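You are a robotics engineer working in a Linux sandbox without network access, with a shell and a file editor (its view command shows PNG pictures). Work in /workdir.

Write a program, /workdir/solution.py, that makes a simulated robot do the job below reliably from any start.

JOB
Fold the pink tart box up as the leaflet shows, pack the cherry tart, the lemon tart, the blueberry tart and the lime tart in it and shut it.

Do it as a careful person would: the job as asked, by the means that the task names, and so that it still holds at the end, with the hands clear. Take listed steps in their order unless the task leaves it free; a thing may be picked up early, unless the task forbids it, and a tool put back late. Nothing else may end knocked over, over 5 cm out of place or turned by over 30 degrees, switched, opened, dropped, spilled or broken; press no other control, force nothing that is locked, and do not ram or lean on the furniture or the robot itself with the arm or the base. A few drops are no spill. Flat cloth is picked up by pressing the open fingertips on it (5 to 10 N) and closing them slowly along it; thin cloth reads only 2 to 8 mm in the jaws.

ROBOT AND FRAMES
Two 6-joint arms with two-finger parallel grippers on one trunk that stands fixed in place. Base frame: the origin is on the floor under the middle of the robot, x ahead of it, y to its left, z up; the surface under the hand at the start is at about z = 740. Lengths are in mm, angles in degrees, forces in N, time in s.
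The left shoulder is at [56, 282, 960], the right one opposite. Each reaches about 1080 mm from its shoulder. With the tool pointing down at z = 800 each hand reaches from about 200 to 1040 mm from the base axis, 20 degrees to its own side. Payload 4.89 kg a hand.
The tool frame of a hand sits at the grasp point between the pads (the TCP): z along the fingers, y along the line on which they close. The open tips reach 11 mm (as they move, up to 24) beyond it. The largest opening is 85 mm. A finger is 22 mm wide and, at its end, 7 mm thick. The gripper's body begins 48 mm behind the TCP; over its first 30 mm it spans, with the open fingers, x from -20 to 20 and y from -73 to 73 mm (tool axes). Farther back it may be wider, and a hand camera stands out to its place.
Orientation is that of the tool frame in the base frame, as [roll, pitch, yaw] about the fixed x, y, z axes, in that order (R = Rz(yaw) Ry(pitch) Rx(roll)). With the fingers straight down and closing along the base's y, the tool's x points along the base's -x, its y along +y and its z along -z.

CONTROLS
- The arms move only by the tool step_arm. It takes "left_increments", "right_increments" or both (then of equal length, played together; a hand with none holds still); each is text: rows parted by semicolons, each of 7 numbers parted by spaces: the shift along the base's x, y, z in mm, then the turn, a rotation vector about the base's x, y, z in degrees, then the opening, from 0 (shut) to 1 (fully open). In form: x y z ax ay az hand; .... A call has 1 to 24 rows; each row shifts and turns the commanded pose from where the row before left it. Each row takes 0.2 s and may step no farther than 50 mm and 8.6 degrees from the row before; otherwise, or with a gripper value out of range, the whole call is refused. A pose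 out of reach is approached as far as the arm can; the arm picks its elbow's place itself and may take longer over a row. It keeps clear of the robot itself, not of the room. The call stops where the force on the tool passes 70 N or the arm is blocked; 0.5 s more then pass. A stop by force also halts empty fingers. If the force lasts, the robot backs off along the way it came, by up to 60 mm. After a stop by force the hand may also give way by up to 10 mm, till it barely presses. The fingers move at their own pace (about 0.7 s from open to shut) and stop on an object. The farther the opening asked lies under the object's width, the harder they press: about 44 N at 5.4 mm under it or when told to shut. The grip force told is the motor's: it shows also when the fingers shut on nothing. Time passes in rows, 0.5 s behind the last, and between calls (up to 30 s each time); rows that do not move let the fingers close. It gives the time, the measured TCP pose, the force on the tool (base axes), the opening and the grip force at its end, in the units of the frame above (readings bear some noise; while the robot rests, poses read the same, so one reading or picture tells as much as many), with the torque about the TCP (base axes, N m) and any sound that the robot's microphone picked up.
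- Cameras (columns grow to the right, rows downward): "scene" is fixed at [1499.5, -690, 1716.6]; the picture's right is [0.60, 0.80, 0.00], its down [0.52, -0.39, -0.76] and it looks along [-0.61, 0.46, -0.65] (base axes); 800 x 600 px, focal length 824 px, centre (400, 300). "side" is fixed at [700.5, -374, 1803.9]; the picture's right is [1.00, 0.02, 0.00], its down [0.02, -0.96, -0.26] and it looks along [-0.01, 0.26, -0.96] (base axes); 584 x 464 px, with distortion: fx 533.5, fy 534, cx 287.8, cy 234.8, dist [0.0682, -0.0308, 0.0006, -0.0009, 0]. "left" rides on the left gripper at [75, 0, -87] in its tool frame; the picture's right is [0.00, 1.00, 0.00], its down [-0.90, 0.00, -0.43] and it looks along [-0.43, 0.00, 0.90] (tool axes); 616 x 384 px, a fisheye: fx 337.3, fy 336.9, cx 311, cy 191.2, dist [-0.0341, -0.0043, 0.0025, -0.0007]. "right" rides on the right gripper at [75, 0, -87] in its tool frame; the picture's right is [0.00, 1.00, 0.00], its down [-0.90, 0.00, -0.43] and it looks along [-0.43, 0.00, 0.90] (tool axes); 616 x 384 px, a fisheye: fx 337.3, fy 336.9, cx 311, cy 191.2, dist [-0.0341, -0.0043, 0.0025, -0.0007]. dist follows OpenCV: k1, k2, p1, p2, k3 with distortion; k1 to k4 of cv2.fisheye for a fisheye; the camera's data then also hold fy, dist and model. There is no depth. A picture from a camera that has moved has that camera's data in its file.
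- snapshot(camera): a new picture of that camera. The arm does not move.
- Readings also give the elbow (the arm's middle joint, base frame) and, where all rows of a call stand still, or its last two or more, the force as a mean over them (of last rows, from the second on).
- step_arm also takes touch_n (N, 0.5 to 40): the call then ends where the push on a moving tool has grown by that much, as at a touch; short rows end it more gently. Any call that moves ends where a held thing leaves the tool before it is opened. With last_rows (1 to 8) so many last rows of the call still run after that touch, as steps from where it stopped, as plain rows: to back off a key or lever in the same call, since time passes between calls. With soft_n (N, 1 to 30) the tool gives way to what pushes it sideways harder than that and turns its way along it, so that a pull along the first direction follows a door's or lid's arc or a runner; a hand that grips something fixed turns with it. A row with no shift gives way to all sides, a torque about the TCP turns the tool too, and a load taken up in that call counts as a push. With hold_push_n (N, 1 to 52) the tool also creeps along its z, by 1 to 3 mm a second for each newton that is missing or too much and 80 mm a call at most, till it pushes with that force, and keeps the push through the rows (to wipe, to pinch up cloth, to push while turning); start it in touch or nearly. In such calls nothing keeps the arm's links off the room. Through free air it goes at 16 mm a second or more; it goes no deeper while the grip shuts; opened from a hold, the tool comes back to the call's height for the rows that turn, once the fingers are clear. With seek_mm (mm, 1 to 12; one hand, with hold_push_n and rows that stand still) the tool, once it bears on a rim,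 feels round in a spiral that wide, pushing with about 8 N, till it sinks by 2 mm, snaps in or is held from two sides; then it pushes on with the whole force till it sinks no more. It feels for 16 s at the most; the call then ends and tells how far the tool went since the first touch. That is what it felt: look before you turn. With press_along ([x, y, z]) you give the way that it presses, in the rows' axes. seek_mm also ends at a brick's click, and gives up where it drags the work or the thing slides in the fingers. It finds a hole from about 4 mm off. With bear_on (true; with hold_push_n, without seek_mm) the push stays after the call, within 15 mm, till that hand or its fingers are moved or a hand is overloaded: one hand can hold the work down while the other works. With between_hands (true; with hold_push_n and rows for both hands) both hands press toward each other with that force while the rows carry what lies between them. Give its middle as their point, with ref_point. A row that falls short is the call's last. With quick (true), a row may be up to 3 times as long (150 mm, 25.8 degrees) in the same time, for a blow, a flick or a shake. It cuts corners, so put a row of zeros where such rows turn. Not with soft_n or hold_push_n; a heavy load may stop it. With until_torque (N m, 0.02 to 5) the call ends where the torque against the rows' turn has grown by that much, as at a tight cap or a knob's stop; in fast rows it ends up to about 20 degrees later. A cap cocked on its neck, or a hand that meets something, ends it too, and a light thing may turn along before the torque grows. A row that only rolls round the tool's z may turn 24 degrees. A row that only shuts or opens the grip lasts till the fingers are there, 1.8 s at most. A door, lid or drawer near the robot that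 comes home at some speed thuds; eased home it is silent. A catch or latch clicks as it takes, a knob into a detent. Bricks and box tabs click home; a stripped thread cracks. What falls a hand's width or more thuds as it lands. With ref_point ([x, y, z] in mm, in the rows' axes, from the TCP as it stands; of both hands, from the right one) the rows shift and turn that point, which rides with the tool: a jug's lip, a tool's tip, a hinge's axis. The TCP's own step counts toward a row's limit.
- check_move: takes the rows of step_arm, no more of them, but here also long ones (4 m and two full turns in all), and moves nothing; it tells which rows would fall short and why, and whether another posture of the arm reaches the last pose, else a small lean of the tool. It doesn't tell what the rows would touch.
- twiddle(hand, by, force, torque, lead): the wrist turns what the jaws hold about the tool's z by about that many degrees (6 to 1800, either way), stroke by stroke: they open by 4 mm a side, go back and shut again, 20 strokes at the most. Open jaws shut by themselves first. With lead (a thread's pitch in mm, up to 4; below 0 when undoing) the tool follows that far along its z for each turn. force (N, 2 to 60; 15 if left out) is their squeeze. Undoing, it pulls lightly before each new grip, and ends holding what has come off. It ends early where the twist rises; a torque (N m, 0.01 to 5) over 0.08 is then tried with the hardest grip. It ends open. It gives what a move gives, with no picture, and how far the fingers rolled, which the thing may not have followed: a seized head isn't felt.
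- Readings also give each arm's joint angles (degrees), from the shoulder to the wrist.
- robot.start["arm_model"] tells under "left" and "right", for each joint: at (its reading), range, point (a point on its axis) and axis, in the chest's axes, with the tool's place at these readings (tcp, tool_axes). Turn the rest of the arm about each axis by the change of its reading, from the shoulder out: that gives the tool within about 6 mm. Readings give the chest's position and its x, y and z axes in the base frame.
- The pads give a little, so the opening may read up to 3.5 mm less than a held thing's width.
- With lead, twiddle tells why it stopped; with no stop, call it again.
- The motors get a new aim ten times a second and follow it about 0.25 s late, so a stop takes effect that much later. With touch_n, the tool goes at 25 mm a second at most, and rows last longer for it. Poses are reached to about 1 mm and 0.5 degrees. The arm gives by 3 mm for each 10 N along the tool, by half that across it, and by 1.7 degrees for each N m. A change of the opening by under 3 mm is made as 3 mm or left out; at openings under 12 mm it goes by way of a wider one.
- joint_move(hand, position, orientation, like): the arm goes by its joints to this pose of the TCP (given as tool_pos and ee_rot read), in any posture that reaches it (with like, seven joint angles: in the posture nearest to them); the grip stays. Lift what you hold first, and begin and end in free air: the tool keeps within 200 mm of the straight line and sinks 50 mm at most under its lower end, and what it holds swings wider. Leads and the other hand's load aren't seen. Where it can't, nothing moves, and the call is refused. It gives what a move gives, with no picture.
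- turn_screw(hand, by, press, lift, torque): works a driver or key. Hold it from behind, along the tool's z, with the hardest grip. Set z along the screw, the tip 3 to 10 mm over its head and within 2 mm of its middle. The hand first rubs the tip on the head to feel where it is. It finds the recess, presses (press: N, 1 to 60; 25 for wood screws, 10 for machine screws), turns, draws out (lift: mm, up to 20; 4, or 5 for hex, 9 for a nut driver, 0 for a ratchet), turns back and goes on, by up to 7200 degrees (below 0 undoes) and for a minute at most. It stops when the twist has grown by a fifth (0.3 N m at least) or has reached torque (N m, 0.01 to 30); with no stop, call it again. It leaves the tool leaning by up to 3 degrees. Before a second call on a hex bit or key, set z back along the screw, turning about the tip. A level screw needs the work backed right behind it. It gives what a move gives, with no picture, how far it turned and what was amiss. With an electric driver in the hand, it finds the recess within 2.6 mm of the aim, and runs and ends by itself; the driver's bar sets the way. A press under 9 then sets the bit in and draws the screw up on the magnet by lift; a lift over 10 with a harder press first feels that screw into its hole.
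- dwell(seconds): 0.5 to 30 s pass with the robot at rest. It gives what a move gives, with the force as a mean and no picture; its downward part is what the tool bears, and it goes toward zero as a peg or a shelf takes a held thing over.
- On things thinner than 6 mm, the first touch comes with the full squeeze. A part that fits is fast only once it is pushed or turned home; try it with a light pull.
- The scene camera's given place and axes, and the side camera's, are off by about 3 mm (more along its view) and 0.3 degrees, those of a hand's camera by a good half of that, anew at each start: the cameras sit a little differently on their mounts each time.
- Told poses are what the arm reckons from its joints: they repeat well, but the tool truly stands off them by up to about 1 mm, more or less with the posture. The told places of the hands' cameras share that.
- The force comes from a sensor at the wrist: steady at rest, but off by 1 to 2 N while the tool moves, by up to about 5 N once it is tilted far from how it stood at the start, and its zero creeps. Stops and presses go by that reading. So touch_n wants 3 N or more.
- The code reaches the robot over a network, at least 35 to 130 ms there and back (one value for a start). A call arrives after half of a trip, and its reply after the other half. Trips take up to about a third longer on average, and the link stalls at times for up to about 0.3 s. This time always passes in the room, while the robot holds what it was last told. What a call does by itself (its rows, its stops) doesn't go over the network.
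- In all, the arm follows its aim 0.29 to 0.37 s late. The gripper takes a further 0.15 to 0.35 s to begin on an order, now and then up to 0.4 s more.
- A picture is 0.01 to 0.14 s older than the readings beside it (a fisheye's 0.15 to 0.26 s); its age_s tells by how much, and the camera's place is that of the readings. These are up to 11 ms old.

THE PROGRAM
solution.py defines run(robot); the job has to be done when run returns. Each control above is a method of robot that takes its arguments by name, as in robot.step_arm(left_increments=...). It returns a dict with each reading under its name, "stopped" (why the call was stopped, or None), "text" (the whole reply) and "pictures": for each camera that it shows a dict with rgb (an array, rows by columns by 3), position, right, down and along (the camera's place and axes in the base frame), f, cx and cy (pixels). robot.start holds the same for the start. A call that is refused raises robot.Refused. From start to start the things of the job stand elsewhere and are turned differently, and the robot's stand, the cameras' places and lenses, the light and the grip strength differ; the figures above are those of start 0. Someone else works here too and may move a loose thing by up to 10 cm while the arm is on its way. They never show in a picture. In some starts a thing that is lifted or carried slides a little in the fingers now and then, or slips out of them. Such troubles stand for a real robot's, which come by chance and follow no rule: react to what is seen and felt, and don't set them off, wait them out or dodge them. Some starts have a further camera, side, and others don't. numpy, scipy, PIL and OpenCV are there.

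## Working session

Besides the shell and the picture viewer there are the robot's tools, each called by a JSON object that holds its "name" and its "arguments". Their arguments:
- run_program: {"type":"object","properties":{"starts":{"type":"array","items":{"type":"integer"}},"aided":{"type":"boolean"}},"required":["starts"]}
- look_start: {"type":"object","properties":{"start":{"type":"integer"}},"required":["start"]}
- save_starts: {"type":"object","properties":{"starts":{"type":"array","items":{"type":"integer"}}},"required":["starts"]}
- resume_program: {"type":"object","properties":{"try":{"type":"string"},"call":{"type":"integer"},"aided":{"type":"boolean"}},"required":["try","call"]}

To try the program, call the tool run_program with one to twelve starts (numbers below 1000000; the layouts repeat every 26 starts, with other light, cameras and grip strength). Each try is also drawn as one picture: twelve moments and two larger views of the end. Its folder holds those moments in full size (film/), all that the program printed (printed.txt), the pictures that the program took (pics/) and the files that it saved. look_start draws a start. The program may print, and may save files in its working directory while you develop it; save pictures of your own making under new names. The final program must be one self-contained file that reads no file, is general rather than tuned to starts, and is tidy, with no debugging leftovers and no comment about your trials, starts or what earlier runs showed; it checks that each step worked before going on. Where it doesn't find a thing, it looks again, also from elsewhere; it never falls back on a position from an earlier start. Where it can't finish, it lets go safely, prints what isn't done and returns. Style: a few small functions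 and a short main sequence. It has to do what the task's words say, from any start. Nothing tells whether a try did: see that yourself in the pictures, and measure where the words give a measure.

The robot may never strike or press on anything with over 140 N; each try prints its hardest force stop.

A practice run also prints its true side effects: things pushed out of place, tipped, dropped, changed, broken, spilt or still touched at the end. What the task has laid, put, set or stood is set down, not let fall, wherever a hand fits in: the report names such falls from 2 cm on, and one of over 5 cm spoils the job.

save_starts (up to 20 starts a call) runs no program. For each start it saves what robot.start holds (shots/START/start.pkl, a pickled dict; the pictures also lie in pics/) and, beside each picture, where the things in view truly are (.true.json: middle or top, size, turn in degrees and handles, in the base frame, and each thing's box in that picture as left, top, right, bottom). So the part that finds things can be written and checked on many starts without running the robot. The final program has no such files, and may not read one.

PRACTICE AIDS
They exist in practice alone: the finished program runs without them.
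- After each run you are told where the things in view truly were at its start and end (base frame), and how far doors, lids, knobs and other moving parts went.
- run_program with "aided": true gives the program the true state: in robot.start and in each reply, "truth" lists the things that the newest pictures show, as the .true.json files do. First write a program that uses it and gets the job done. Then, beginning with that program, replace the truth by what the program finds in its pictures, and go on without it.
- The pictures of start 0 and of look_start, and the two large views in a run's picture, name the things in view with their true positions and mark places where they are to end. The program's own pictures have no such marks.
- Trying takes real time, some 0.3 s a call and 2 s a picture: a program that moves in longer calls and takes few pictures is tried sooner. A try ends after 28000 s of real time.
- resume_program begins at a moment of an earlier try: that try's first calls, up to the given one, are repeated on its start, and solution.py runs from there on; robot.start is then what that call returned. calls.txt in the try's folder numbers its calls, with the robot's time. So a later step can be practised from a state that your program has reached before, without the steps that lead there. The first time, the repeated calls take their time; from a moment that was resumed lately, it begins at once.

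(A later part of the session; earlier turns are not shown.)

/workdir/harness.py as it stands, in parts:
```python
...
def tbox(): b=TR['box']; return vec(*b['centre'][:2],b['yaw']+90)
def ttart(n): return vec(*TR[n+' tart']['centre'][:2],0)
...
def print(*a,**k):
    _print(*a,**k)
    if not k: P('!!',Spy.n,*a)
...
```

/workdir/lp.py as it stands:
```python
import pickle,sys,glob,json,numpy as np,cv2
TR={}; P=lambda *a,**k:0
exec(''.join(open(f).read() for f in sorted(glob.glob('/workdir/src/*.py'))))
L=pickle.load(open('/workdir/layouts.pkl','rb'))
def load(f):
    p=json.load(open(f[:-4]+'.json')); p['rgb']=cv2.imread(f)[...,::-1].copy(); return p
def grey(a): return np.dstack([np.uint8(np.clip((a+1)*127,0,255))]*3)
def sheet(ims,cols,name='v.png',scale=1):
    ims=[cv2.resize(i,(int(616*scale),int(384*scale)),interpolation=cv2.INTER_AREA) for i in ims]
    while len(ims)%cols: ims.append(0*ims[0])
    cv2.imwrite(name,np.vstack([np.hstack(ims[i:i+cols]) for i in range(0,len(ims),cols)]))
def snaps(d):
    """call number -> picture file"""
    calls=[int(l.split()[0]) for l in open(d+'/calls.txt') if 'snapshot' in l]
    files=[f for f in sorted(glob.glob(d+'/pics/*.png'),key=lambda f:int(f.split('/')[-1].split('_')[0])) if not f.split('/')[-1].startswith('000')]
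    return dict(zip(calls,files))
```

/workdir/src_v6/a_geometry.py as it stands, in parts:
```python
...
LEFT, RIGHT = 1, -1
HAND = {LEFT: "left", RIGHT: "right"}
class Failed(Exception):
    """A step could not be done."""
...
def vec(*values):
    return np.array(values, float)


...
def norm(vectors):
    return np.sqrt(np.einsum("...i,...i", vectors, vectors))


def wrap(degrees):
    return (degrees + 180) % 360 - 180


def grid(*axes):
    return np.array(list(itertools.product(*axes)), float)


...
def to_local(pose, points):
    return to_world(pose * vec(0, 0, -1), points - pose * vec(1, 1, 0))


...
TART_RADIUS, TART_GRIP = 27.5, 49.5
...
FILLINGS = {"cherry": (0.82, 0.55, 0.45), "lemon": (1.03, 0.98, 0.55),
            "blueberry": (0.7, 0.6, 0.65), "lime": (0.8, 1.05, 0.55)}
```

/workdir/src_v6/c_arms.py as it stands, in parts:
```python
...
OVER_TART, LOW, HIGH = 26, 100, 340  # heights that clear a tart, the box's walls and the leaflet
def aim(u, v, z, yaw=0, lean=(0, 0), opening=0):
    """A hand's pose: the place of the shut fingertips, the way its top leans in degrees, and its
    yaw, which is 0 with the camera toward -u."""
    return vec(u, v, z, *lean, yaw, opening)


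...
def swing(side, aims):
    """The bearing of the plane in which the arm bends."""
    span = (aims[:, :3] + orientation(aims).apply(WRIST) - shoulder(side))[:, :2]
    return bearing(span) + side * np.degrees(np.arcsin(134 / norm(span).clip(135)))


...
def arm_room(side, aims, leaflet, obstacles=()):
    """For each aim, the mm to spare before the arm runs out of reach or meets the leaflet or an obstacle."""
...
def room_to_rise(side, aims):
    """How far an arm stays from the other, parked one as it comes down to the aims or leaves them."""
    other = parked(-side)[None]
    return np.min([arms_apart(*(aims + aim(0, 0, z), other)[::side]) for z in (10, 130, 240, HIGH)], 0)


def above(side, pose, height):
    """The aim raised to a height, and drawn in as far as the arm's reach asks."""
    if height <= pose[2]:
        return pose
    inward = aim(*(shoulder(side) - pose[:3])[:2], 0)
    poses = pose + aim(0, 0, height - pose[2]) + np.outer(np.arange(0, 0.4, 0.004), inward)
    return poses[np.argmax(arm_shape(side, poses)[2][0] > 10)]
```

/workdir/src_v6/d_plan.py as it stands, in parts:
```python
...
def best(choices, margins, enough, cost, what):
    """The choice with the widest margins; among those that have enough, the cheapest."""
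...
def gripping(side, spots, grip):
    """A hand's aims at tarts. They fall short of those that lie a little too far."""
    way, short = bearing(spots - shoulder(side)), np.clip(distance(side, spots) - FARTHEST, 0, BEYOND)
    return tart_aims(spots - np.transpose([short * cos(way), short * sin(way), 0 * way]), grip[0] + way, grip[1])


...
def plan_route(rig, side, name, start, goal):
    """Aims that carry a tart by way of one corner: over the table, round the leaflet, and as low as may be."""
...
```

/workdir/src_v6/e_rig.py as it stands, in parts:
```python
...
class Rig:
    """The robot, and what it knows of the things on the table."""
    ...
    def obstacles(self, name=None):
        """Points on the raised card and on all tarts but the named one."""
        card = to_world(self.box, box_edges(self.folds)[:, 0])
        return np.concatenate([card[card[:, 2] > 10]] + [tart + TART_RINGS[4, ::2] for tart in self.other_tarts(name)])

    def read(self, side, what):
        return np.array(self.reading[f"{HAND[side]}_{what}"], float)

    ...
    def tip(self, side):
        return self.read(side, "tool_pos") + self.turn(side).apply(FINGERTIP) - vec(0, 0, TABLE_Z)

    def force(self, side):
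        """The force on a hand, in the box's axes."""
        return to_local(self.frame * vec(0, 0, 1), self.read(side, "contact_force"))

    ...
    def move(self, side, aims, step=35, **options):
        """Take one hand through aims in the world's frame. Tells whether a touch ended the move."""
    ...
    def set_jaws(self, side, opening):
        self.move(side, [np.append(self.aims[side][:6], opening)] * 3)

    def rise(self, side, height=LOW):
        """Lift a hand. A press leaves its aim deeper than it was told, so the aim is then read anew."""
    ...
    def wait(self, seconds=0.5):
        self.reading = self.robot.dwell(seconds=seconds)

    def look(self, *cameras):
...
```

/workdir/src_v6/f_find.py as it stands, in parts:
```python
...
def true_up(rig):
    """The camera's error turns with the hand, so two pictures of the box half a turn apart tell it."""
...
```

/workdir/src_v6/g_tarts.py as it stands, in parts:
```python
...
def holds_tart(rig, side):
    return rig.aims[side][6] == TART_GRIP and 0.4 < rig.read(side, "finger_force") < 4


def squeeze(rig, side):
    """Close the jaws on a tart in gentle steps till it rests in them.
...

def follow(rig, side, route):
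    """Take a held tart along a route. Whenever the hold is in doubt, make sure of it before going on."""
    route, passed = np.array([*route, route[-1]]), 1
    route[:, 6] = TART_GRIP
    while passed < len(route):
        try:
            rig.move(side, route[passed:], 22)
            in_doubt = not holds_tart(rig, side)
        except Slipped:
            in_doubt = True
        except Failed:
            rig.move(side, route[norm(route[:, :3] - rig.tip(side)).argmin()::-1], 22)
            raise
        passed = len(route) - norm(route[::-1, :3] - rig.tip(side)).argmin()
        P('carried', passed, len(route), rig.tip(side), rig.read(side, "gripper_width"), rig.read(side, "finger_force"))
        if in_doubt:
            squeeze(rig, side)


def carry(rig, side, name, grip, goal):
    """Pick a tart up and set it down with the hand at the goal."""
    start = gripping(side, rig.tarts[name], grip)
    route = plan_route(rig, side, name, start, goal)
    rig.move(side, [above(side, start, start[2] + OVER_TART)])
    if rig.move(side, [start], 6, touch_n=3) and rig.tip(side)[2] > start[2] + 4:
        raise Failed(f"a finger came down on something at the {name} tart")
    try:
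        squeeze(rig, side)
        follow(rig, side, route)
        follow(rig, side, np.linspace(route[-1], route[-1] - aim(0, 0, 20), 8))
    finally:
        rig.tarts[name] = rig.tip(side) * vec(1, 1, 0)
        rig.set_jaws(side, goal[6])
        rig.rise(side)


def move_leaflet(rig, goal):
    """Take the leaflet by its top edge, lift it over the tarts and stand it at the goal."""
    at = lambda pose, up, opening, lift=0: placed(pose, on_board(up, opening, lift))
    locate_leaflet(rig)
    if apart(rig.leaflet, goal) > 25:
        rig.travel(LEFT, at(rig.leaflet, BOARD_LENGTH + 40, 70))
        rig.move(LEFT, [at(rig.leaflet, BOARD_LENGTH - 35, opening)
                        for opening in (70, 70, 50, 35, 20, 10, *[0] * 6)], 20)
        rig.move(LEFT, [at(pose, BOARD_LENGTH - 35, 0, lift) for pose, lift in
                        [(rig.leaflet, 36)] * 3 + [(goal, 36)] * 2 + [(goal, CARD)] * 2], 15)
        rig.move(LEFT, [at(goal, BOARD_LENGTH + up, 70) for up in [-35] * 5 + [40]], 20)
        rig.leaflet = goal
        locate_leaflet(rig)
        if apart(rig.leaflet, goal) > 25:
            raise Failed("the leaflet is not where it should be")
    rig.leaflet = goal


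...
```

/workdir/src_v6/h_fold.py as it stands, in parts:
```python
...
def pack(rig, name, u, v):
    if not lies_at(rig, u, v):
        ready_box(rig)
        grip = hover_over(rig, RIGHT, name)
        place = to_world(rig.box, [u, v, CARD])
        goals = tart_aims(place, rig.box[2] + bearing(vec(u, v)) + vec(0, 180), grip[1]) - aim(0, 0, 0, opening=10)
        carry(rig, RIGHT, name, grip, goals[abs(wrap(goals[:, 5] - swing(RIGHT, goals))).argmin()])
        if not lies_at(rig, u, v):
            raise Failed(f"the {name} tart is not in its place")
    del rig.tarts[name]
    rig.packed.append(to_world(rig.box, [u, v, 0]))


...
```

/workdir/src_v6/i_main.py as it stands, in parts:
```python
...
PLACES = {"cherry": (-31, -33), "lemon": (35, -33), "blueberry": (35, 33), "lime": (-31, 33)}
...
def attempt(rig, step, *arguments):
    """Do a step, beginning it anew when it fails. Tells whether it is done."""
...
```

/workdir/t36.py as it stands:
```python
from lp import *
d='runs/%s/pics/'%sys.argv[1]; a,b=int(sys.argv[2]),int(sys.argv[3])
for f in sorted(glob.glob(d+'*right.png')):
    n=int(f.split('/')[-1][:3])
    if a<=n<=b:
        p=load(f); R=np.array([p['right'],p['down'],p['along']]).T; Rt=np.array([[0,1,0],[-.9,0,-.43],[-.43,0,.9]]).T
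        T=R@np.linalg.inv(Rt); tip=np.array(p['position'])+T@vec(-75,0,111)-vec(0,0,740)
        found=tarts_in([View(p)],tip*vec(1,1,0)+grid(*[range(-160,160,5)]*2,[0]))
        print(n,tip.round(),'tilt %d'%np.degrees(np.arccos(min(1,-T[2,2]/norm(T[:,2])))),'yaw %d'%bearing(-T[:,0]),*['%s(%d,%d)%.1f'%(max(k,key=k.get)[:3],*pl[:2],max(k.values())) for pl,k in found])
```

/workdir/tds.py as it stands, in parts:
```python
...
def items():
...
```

```bash
cd /workdir && cat > x.py <<'EOF'
def dev(robot):
    rig = Rig(robot)
    rig.wait()
    P('tip', rig.tip(RIGHT), 'aim', rig.aims[RIGHT], 'F', rig.read(RIGHT,'contact_force'), 'M', rig.read(RIGHT,'moment'), 'w', rig.read(RIGHT,'gripper_width'), rig.read(RIGHT,'finger_force'))
    rig.look('right','scene')
    P('box', tbox(), 'tip local', to_local(tbox(), rig.tip(RIGHT)), 'cherry', to_local(tbox(), ttart('cherry')))
    for n,t in TR.items():
        P(n, {k:v for k,v in t.items() if k in ('centre','now','tilt','size')})
EOF
./B x.py; python3 - <<'EOF'
from lp import *
sheet([cv2.imread('runs/112_start337/pics/%d_right.png'%n) for n in (457,463,466,469)],2)
EOF
```

```text
(no output)
```

View /workdir/v.png

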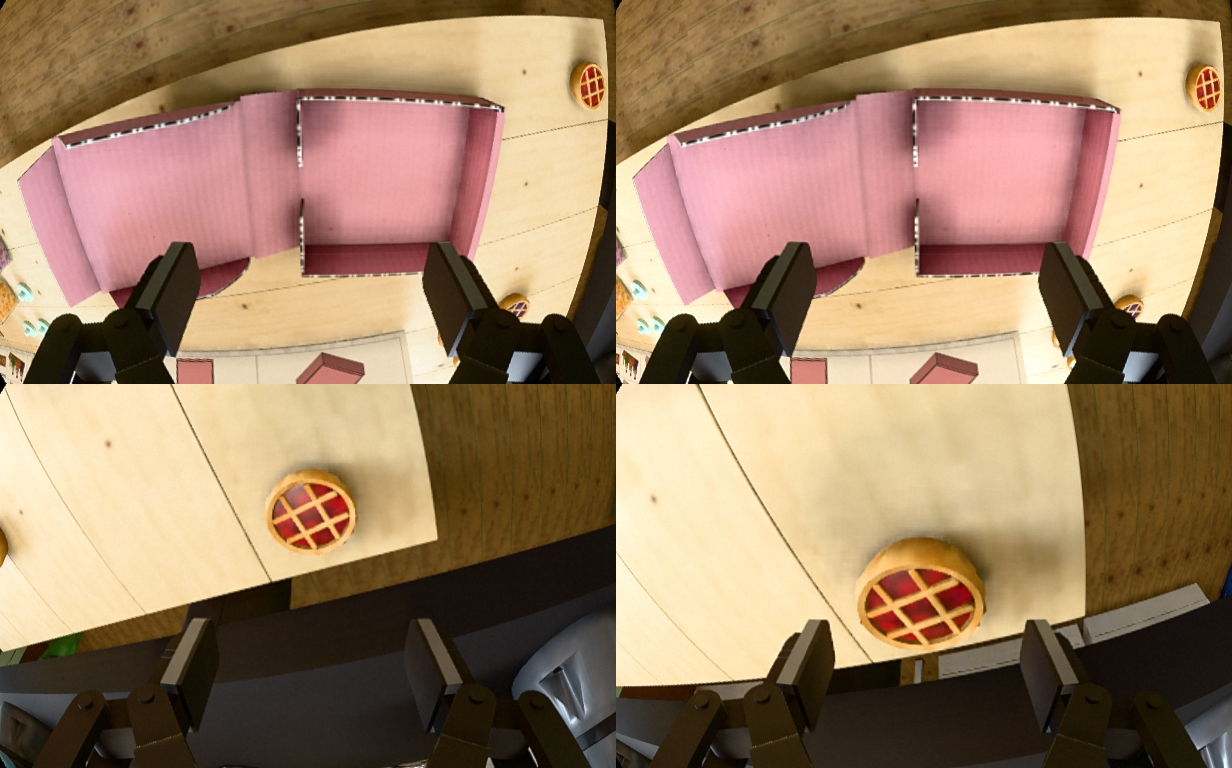

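{"name": "resume_program", "arguments": {"try": "112_start337", "call": 429, "aided": true}}

```text
start 337: the program ran to its end; ended at 951 s after 4 calls; force stops 0; side effects: tart cherry is still touched; tart box roll is still touched; tart box right side is still touched; picture: runs/113_start337/film.png
truly, at the start (base frame, mm): pink tart box middle [629.0, -74.0, 741.0], turned -90.0 degrees; cherry tart middle [255.0, -212.0, 750.0], turned 10.0 degrees; pink tart box inside top [630.0, -74.0, 743.0], turned -90.0 degrees; lemon tart middle [335.0, -135.0, 750.0], turned -87.0 degrees; blueberry tart middle [1014.0, -170.0, 750.0], turned -161.0 degrees; lime tart middle [1034.0, 74.0, 750.0], turned -77.0 degrees; box leaflet middle [726.0, 170.0, 873.0], turned -2.0 degrees; pink tart box left front ear middle [516.0, 33.0, 741.0], turned to -0.0 degrees (shut 90.0, open 0.0); pink tart box left side middle [628.0, 33.0, 741.0], turned to -0.0 degrees (shut 90.0, open 0.0); pink tart box right side middle [629.0, -181.0, 741.0], turned to -0.0 degrees (shut 90.0, open 0.0); pink tart box front wall middle [516.0, -74.0, 741.0], turned to -0.0 degrees (shut 90.0, open 0.0); pink tart box wall top middle [487.0, -74.0, 741.0], turned to -0.0 degrees (shut 90.0, open 0.0); pink tart box inner wall middle [459.0, -74.0, 741.0], turned to -0.0 degrees (shut 90.0, open 0.0); pink tart box left back ear middle [740.0, 33.0, 741.0], turned to 0.0 degrees (shut 90.0, open 0.0); pink tart box right front ear middle [516.0, -181.0, 741.0], turned to -0.0 degrees (shut 90.0, open 0.0); pink tart box right back ear middle [741.0, -181.0, 741.0], turned to 0.0 degrees (shut 90.0, open 0.0)
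truly, at the end (base frame, mm): pink tart box middle [511.0, -151.0, 741.0], turned -103.0 degrees; cherry tart middle [474.0, -182.0, 757.0], turned -116.0 degrees; pink tart box inside top [513.0, -152.0, 743.0], turned -103.0 degrees; lemon tart middle [439.0, 108.0, 750.0], turned -78.0 degrees; blueberry tart middle [348.0, 97.0, 750.0], turned -114.0 degrees; lime tart middle [411.0, 187.0, 750.0], turned -44.0 degrees; pink tart box right side middle [492.0, -231.0, 767.0], turned to 89.2 degrees (shut 90.0, open 0.0); pink tart box right front ear middle [418.0, -184.0, 767.0], turned to 89.6 degrees (shut 90.0, open 0.0); pink tart box inner wall middle [433.0, -133.0, 767.0], turned to 88.8 degrees (shut 90.0, open 0.0); pink tart box wall top middle [429.0, -132.0, 793.0], turned to 90.4 degrees (shut 90.0, open 0.0); pink tart box front wall middle [426.0, -132.0, 767.0], turned to 89.4 degrees (shut 90.0, open 0.0); pink tart box left front ear middle [441.0, -81.0, 767.0], turned to 89.6 degrees (shut 90.0, open 0.0); pink tart box right back ear middle [580.0, -222.0, 767.0], turned to 90.2 degrees (shut 90.0, open 0.0); pink tart box left side middle [529.0, -72.0, 767.0], turned to 89.2 degrees (shut 90.0, open 0.0); pink tart box back wall middle [617.0, -176.0, 754.0], turned to 29.0 degrees (shut 90.0, open 0.0); pink tart box left back ear middle [604.0, -118.0, 767.0], turned to 90.1 degrees (shut 90.0, open 0.0)
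truly, parts that move: pink tart box left front ear turns from 90 (shut) to 0 (open) degrees: -0 at the start, -17.3 to 150.9 on the way, 89.6 at the end; pink tart box left side turns from 90 (shut) to 0 (open) degrees: -0 at the start, -0 to 143 on the way, 89.2 at the end; pink tart box right side turns from 90 (shut) to 0 (open) degrees: -0 at the start, -0 to 143.7 on the way, 89.2 at the end; pink tart box front wall turns from 90 (shut) to 0 (open) degrees: -0 at the start, -0 to 92.9 on the way, 89.4 at the end; pink tart box wall top turns from 90 (shut) to 0 (open) degrees: -0 at the start, -0 to 98.6 on the way, 90.4 at the end; pink tart box inner wall turns from 90 (shut) to 0 (open) degrees: -0 at the start, -0 to 108.5 on the way, 88.8 at the end; pink tart box left back ear turns from 90 (shut) to 0 (open) degrees: 0 at the start, -17.3 to 172 on the way, 90.1 at the end; pink tart box right front ear turns from 90 (shut) to 0 (open) degrees: -0 at the start, -18.8 to 145.7 on the way, 89.6 at the end
```

```bash
cd /workdir && ./L 6; head -3 runs/113_start337/log.txt; python3 t36.py 112_start337 460 470; ls runs/113_start337/pics | tail -4
```

```text
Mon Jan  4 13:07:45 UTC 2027
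/workdir/runs/113_start337
left front ear cen:(441 -81 767) now:89.6
right back ear cen:(580 -222 767) now:90.2
left side cen:(529 -72 767) now:89.2
back wall cen:(617 -176 754) now:29
left back ear cen:(604 -118 767) now:90.1
calls 4
tip (474.8 -181.2 11.25) aim (474.8 -181.2 11.25 -12.91 -8.23 34.72 85) F (-2.3 1.1 11.3) M (-0.41 -0.12 -0.04) w 50.4 2.3
box (511 -151 -13) tip local (-28.44 -37.55 11.25) cherry (-29.08 -38.53 0)
box cen:(511 -151 741) siz:(163 173 3) til:0
460 [ 575. -216.  191.] tilt 0 yaw 77 lem(733,-342)0.4
463 [ 570. -214.  190.] tilt 0 yaw 77 lem(728,-340)0.4
466 [ 254. -213.  105.] tilt 14 yaw 161 che(252,-213)1.2 che(284,-316)0.3
469 [ 253. -215.   31.] tilt 14 yaw 161 che(258,-215)1.0 che(243,-310)0.6 che(295,-310)0.3
485_right.json
485_right.png
486_scene.json
486_scene.png
```

```bash
cd /workdir && python3 - <<'EOF'
import re
p='src/g_tarts.py'; s=open(p).read()
a=s.index('def follow('); b=s.index('def move_leaflet(')
s=s[:a]+'''def follow(rig, side, route):
    """Take a held tart along a route. Whenever the hold is in doubt, make sure of it before going on."""
    route, passed = np.array([*route, route[-1]]), 0
    route[:, 6] = TART_GRIP
    nearest = lambda: norm(route[:-1, :3] - rig.tip(side)).argmin()
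    for _ in route:
        try:
            rig.move(side, route[passed + 1:], 22)
            break
        except Slipped:
            passed = nearest()
            P('slipped', passed, len(route), rig.tip(side), rig.read(side, "gripper_width"), rig.read(side, "finger_force"))
            squeeze(rig, side)
        except Failed:
            rig.move(side, route[nearest()::-1], 22)
            raise
    P('carried', len(route), rig.tip(side), rig.read(side, "gripper_width"), rig.read(side, "finger_force"), rig.force(side))
    if not holds_tart(rig, side):
        squeeze(rig, side)


def carry(rig, side, name, grip, goal, between_walls=False):
    """Pick a tart up and set it down with the hand at the goal. Between walls a tilted hand has to straighten."""
    start = gripping(side, rig.tarts[name], grip)
    route = plan_route(rig, side, name, start, goal)
    rig.move(side, [above(side, start, start[2] + OVER_TART)])
    if rig.move(side, [start], 6, touch_n=3) and rig.tip(side)[2] > start[2] + 4:
        raise Failed(f"a finger came down on something at the {name} tart")
    try:
        squeeze(rig, side)
        follow(rig, side, route)
        follow(rig, side, np.linspace(route[-1], route[-1] - aim(0, 0, 20, lean=between_walls * goal[3:5]), 8))
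    finally:
        rig.tarts[name] = rig.tip(side) * vec(1, 1, 0)
        rig.set_jaws(side, goal[6])
        rig.rise(side)


'''+s[b:]
open(p,'w').write(s)
p='src/h_fold.py'; s=open(p).read()
old="        carry(rig, RIGHT, name, grip, goals[abs(wrap(goals[:, 5] - swing(RIGHT, goals))).argmin()])\n"
new="""        goal = goals[abs(wrap(goals[:, 5] - swing(RIGHT, goals))).argmin()]
        P('pack', name, grip, goal)
        carry(rig, RIGHT, name, grip, goal, between_walls=True)
"""
assert old in s
open(p,'w').write(s.replace(old,new))
EOF
cat > x.py <<'EOF'
def dev(robot):
    rig = Rig(robot)
    rig.aims[RIGHT][6] = rig.aims[LEFT][6] = 85
    rig.look('right','scene')
    rig.box = tbox()
    rig.table, rig.leaflet = LAY
    rig.work_pose, rig.stops = rig.box, []
    rig.tarts = {n: ttart(n) for n in FILLINGS}
    rig.folds = {f"{h} {p}": 90 for h in HAND.values() for p in ("side", "front ear", "back ear", "wing")}
    rig.folds.update({"front": 90, "inner wall": 180, "flap": 50, "back": 28})
    VERB[0] = 0
    true_up(rig)
    global plan_grip
    pg = plan_grip
    for (name, place), tilt in zip(PLACES.items(), (None, 25, 15, 35)):
        def plan_grip(rig, side, name, *spots):
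            if tilt is None: return pg(rig, side, name, *spots)
            grips, margins = grid(range(-180, 181, 5), (tilt,)), []
            aims = gripping(side, rig.tarts[name], grips.T)
            margins += [arm_room(side, aims, rig.leaflet, rig.obstacles(name)) - 6, room_to_rise(side, aims) - 6]
            return best(grips, margins, 25, abs(grips) @ (0.01, 0.4), "to grip the tart")
        attempt(rig, pack, name, *place)
        P('box', tbox(), name, to_local(tbox(), ttart(name)), TR[name+' tart']['centre'])
EOF
python3 - <<'EOF'
import pickle
L=pickle.load(open('/workdir/layouts.pkl','rb')); print(L[25])
EOF
```

```text
(array([ 210.   , -292.625,    0.   ]), array([ 6.3150e+02, -7.3125e+01, -3.7500e-01]), array([ 7.3125e+02,  7.4625e+01, -6.2500e-02]), {'cherry': array([ 255., -212.,    0.]), 'lemon': array([ 335., -135.,    0.]), 'blueberry': array([1014., -170.,    0.]), 'lime': array([1034.,   74.,    0.])})
```

```bash
cd /workdir && echo "LAY = (vec(210,-292.6,0), vec(731,74.6,0))" >> x.py && ./B x.py
```

```text
(no output)
```

{"name": "resume_program", "arguments": {"try": "112_start337", "call": 406, "aided": true}}

```text
start 337: the program ran to its end; ended at 1193 s after 170 calls; force stops 0; side effects: none; picture: runs/114_start337/film.png
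truly, at the start (base frame, mm): pink tart box middle [629.0, -74.0, 741.0], turned -90.0 degrees; cherry tart middle [255.0, -212.0, 750.0], turned 10.0 degrees; pink tart box inside top [630.0, -74.0, 743.0], turned -90.0 degrees; lemon tart middle [335.0, -135.0, 750.0], turned -87.0 degrees; blueberry tart middle [1014.0, -170.0, 750.0], turned -161.0 degrees; lime tart middle [1034.0, 74.0, 750.0], turned -77.0 degrees; box leaflet middle [726.0, 170.0, 873.0], turned -2.0 degrees; pink tart box left front ear middle [516.0, 33.0, 741.0], turned to -0.0 degrees (shut 90.0, open 0.0); pink tart box left side middle [628.0, 33.0, 741.0], turned to -0.0 degrees (shut 90.0, open 0.0); pink tart box right side middle [629.0, -181.0, 741.0], turned to -0.0 degrees (shut 90.0, open 0.0); pink tart box front wall middle [516.0, -74.0, 741.0], turned to -0.0 degrees (shut 90.0, open 0.0); pink tart box wall top middle [487.0, -74.0, 741.0], turned to -0.0 degrees (shut 90.0, open 0.0); pink tart box inner wall middle [459.0, -74.0, 741.0], turned to -0.0 degrees (shut 90.0, open 0.0); pink tart box left back ear middle [740.0, 33.0, 741.0], turned to 0.0 degrees (shut 90.0, open 0.0); pink tart box right front ear middle [516.0, -181.0, 741.0], turned to -0.0 degrees (shut 90.0, open 0.0); pink tart box right back ear middle [741.0, -181.0, 741.0], turned to 0.0 degrees (shut 90.0, open 0.0)
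truly, at the end (base frame, mm): pink tart box middle [511.0, -151.0, 741.0], turned -103.0 degrees; cherry tart middle [474.0, -174.0, 753.0], turned -116.0 degrees; pink tart box inside top [512.0, -152.0, 743.0], turned -103.0 degrees; lemon tart middle [539.0, -193.0, 753.0], turned 50.0 degrees; blueberry tart middle [553.0, -125.0, 753.0], turned -143.0 degrees; lime tart middle [488.0, -112.0, 753.0], turned -161.0 degrees; pink tart box right lid wing middle [685.0, -271.0, 823.0], turned to 90.3 degrees (shut 90.0, open 0.0); pink tart box right back ear middle [580.0, -222.0, 767.0], turned to 90.2 degrees (shut 90.0, open 0.0); pink tart box right side middle [492.0, -231.0, 767.0], turned to 89.2 degrees (shut 90.0, open 0.0); pink tart box lid middle [709.0, -197.0, 804.0], turned to -1.2 degrees (shut 90.0, open 0.0); pink tart box back wall middle [617.0, -176.0, 754.0], turned to 29.0 degrees (shut 90.0, open 0.0); pink tart box left back ear middle [604.0, -118.0, 767.0], turned to 90.1 degrees (shut 90.0, open 0.0); pink tart box left lid wing middle [720.0, -122.0, 823.0], turned to 92.6 degrees (shut 90.0, open 0.0); pink tart box wall top middle [429.0, -132.0, 793.0], turned to 90.4 degrees (shut 90.0, open 0.0); pink tart box lid flap middle [784.0, -214.0, 863.0], turned to 49.4 degrees (shut 90.0, open 0.0); pink tart box left side middle [529.0, -72.0, 767.0], turned to 89.2 degrees (shut 90.0, open 0.0)
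truly, parts that move: pink tart box left front ear turns from 90 (shut) to 0 (open) degrees: -0 at the start, -17.3 to 150.9 on the way, 89.6 at the end; pink tart box left side turns from 90 (shut) to 0 (open) degrees: -0 at the start, -0 to 143 on the way, 89.2 at the end; pink tart box right side turns from 90 (shut) to 0 (open) degrees: -0 at the start, -0 to 143.7 on the way, 89.2 at the end; pink tart box front wall turns from 90 (shut) to 0 (open) degrees: -0 at the start, -0 to 92.9 on the way, 89.4 at the end; pink tart box wall top turns from 90 (shut) to 0 (open) degrees: -0 at the start, -0 to 98.6 on the way, 90.4 at the end; pink tart box inner wall turns from 90 (shut) to 0 (open) degrees: -0 at the start, -0 to 108.5 on the way, 88.8 at the end; pink tart box left back ear turns from 90 (shut) to 0 (open) degrees: 0 at the start, -17.3 to 172 on the way, 90.1 at the end; pink tart box right front ear turns from 90 (shut) to 0 (open) degrees: -0 at the start, -18.8 to 145.7 on the way, 89.6 at the end
pack: there is no tart in the jaws
```

```bash
cd /workdir && ./L 60
```

```text
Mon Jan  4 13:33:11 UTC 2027
/workdir/runs/114_start337
packed -0.9
pack cherry (115 15) (473 -174.9 7.33 -12.49 -8.31 33.65 62)
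squeeze 4 50.4 1.9
carried 31 (473.6 -174.3 27.04) 50.4 1.1 (-1.09 0.26 0.1)
carried 9 (472.7 -174.9 7.8) 50.4 0.9 (-1.03 0.89 0.3)
packed 1.28
box (511 -151 -13) cherry (-30.88 -30.73 0) (474 -174 753)
packed -1.04
pack lemon (5 25) (537 -190.3 8.8 -13.85 20.81 -56.36 62)
squeeze 4 49.9 1.5
58 follow r[407.6 19.7 23.3] w49/0.0 F[0 1 -1] stopped in row 9 (right hand): the held thing left the tool; the commanded pose is now the measured one
slipped 8 34 (407.6 19.7 23.25) 49.3 0
!! 74 pack: there is no tart in the jaws
packed -1.05
pack lemon (90 25) (537 -190.3 8.8 -13.85 20.81 -56.36 62)
squeeze 4 50.4 2.4
carried 32 (536.6 -191.3 28.98) 49.9 1.6 (-1.77 1.44 -0.8)
101 follow r[536.8 -190.8 9.3] w50/1.7 F[-1 1 1] stopped in row 8 (right hand): the held thing left the tool; the commanded pose is now the measured one
slipped 7 9 (536.8 -190.8 9.3) 49.9 1.7
squeeze 2 49.9 1.2
carried 9 (536.8 -191 9.2) 49.9 1 (-0.65 0.57 0.1)
packed 1.6
box (511 -151 -13) lemon (36.73 -34.62 0) (539 -193 753)
packed -0.68
pack blueberry (0 15) (551.8 -126 7.33 -12.96 -7.56 30.27 62)
squeeze 4 49.9 2
carried 35 (552 -125.7 27.44) 49.9 2.1 (-0.23 0.56 0.2)
carried 9 (552.4 -125.8 7.8) 49.9 1.7 (-1.2 0.75 1.4)
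packed 1.3
box (511 -151 -13) blueberry (35.07 34.78 0) (553 -125 753)
packed -0.4
pack lime (0 35) (487.3 -111.6 10.16 -17.69 30.2 300.4 62)
squeeze 4 49.9 1.9
carried 28 (487.1 -112.1 30.16) 49.9 0.9 (-1.28 1.55 -0.4)
160 follow r[487.6 -111.5 11.3] w50/1.9 F[-1 1 2] stopped in row 8 (right hand): the held thing left the tool; the commanded pose is now the measured one
slipped 7 9 (487.6 -111.5 11.3) 49.9 1.9
squeeze 2 49.9 1.1
carried 9 (487.5 -111.3 10.7) 49.9 1.9 (-0.62 0.47 1.2)
packed 1.32
box (511 -151 -13) lime (-31.18 32.83 0) (488 -112 753)
calls 170
```

```bash
cd /workdir && ./F; awk 'length>120' solution.py; cp solution.py final_v7.py; rm -rf src_v7; cp -r src src_v7; python3 -m pyflakes solution.py 2>&1 | head; cat ends.py; python3 ends.py 112
```

```text
1360 solution.py
python3.13: No module named pyflakes
import sys,glob,cv2,numpy as np,re,os
ims=[]
for d in sorted(glob.glob('runs/%s_*'%sys.argv[1])):
    im=cv2.imread(sorted(glob.glob(d+'/film/11_*'))[0]); f=im.astype(float); b,g,r=f[...,0],f[...,1],f[...,2]
    m=((r+b-2*g)/(r+g+b+30)>0.08)&(r>150); m=cv2.erode(m.astype(np.uint8),np.ones((9,9)))
    n,lab,st,c=cv2.connectedComponentsWithStats(m); x,y=c[1+st[1:,4].argmax()].astype(int)
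    crop=cv2.resize(cv2.getRectSubPix(im,(130,110),(float(x),float(y+5))),(325,275),interpolation=cv2.INTER_CUBIC)
    cv2.putText(crop,d.split('start')[1],(5,20),0,0.7,(255,0,0),2); ims.append(crop)
ims+=[0*ims[0]]*(-len(ims)%4)
cv2.imwrite('ends_%s.png'%sys.argv[1],np.vstack([np.hstack(ims[i:i+4]) for i in range(0,len(ims),4)]))
```

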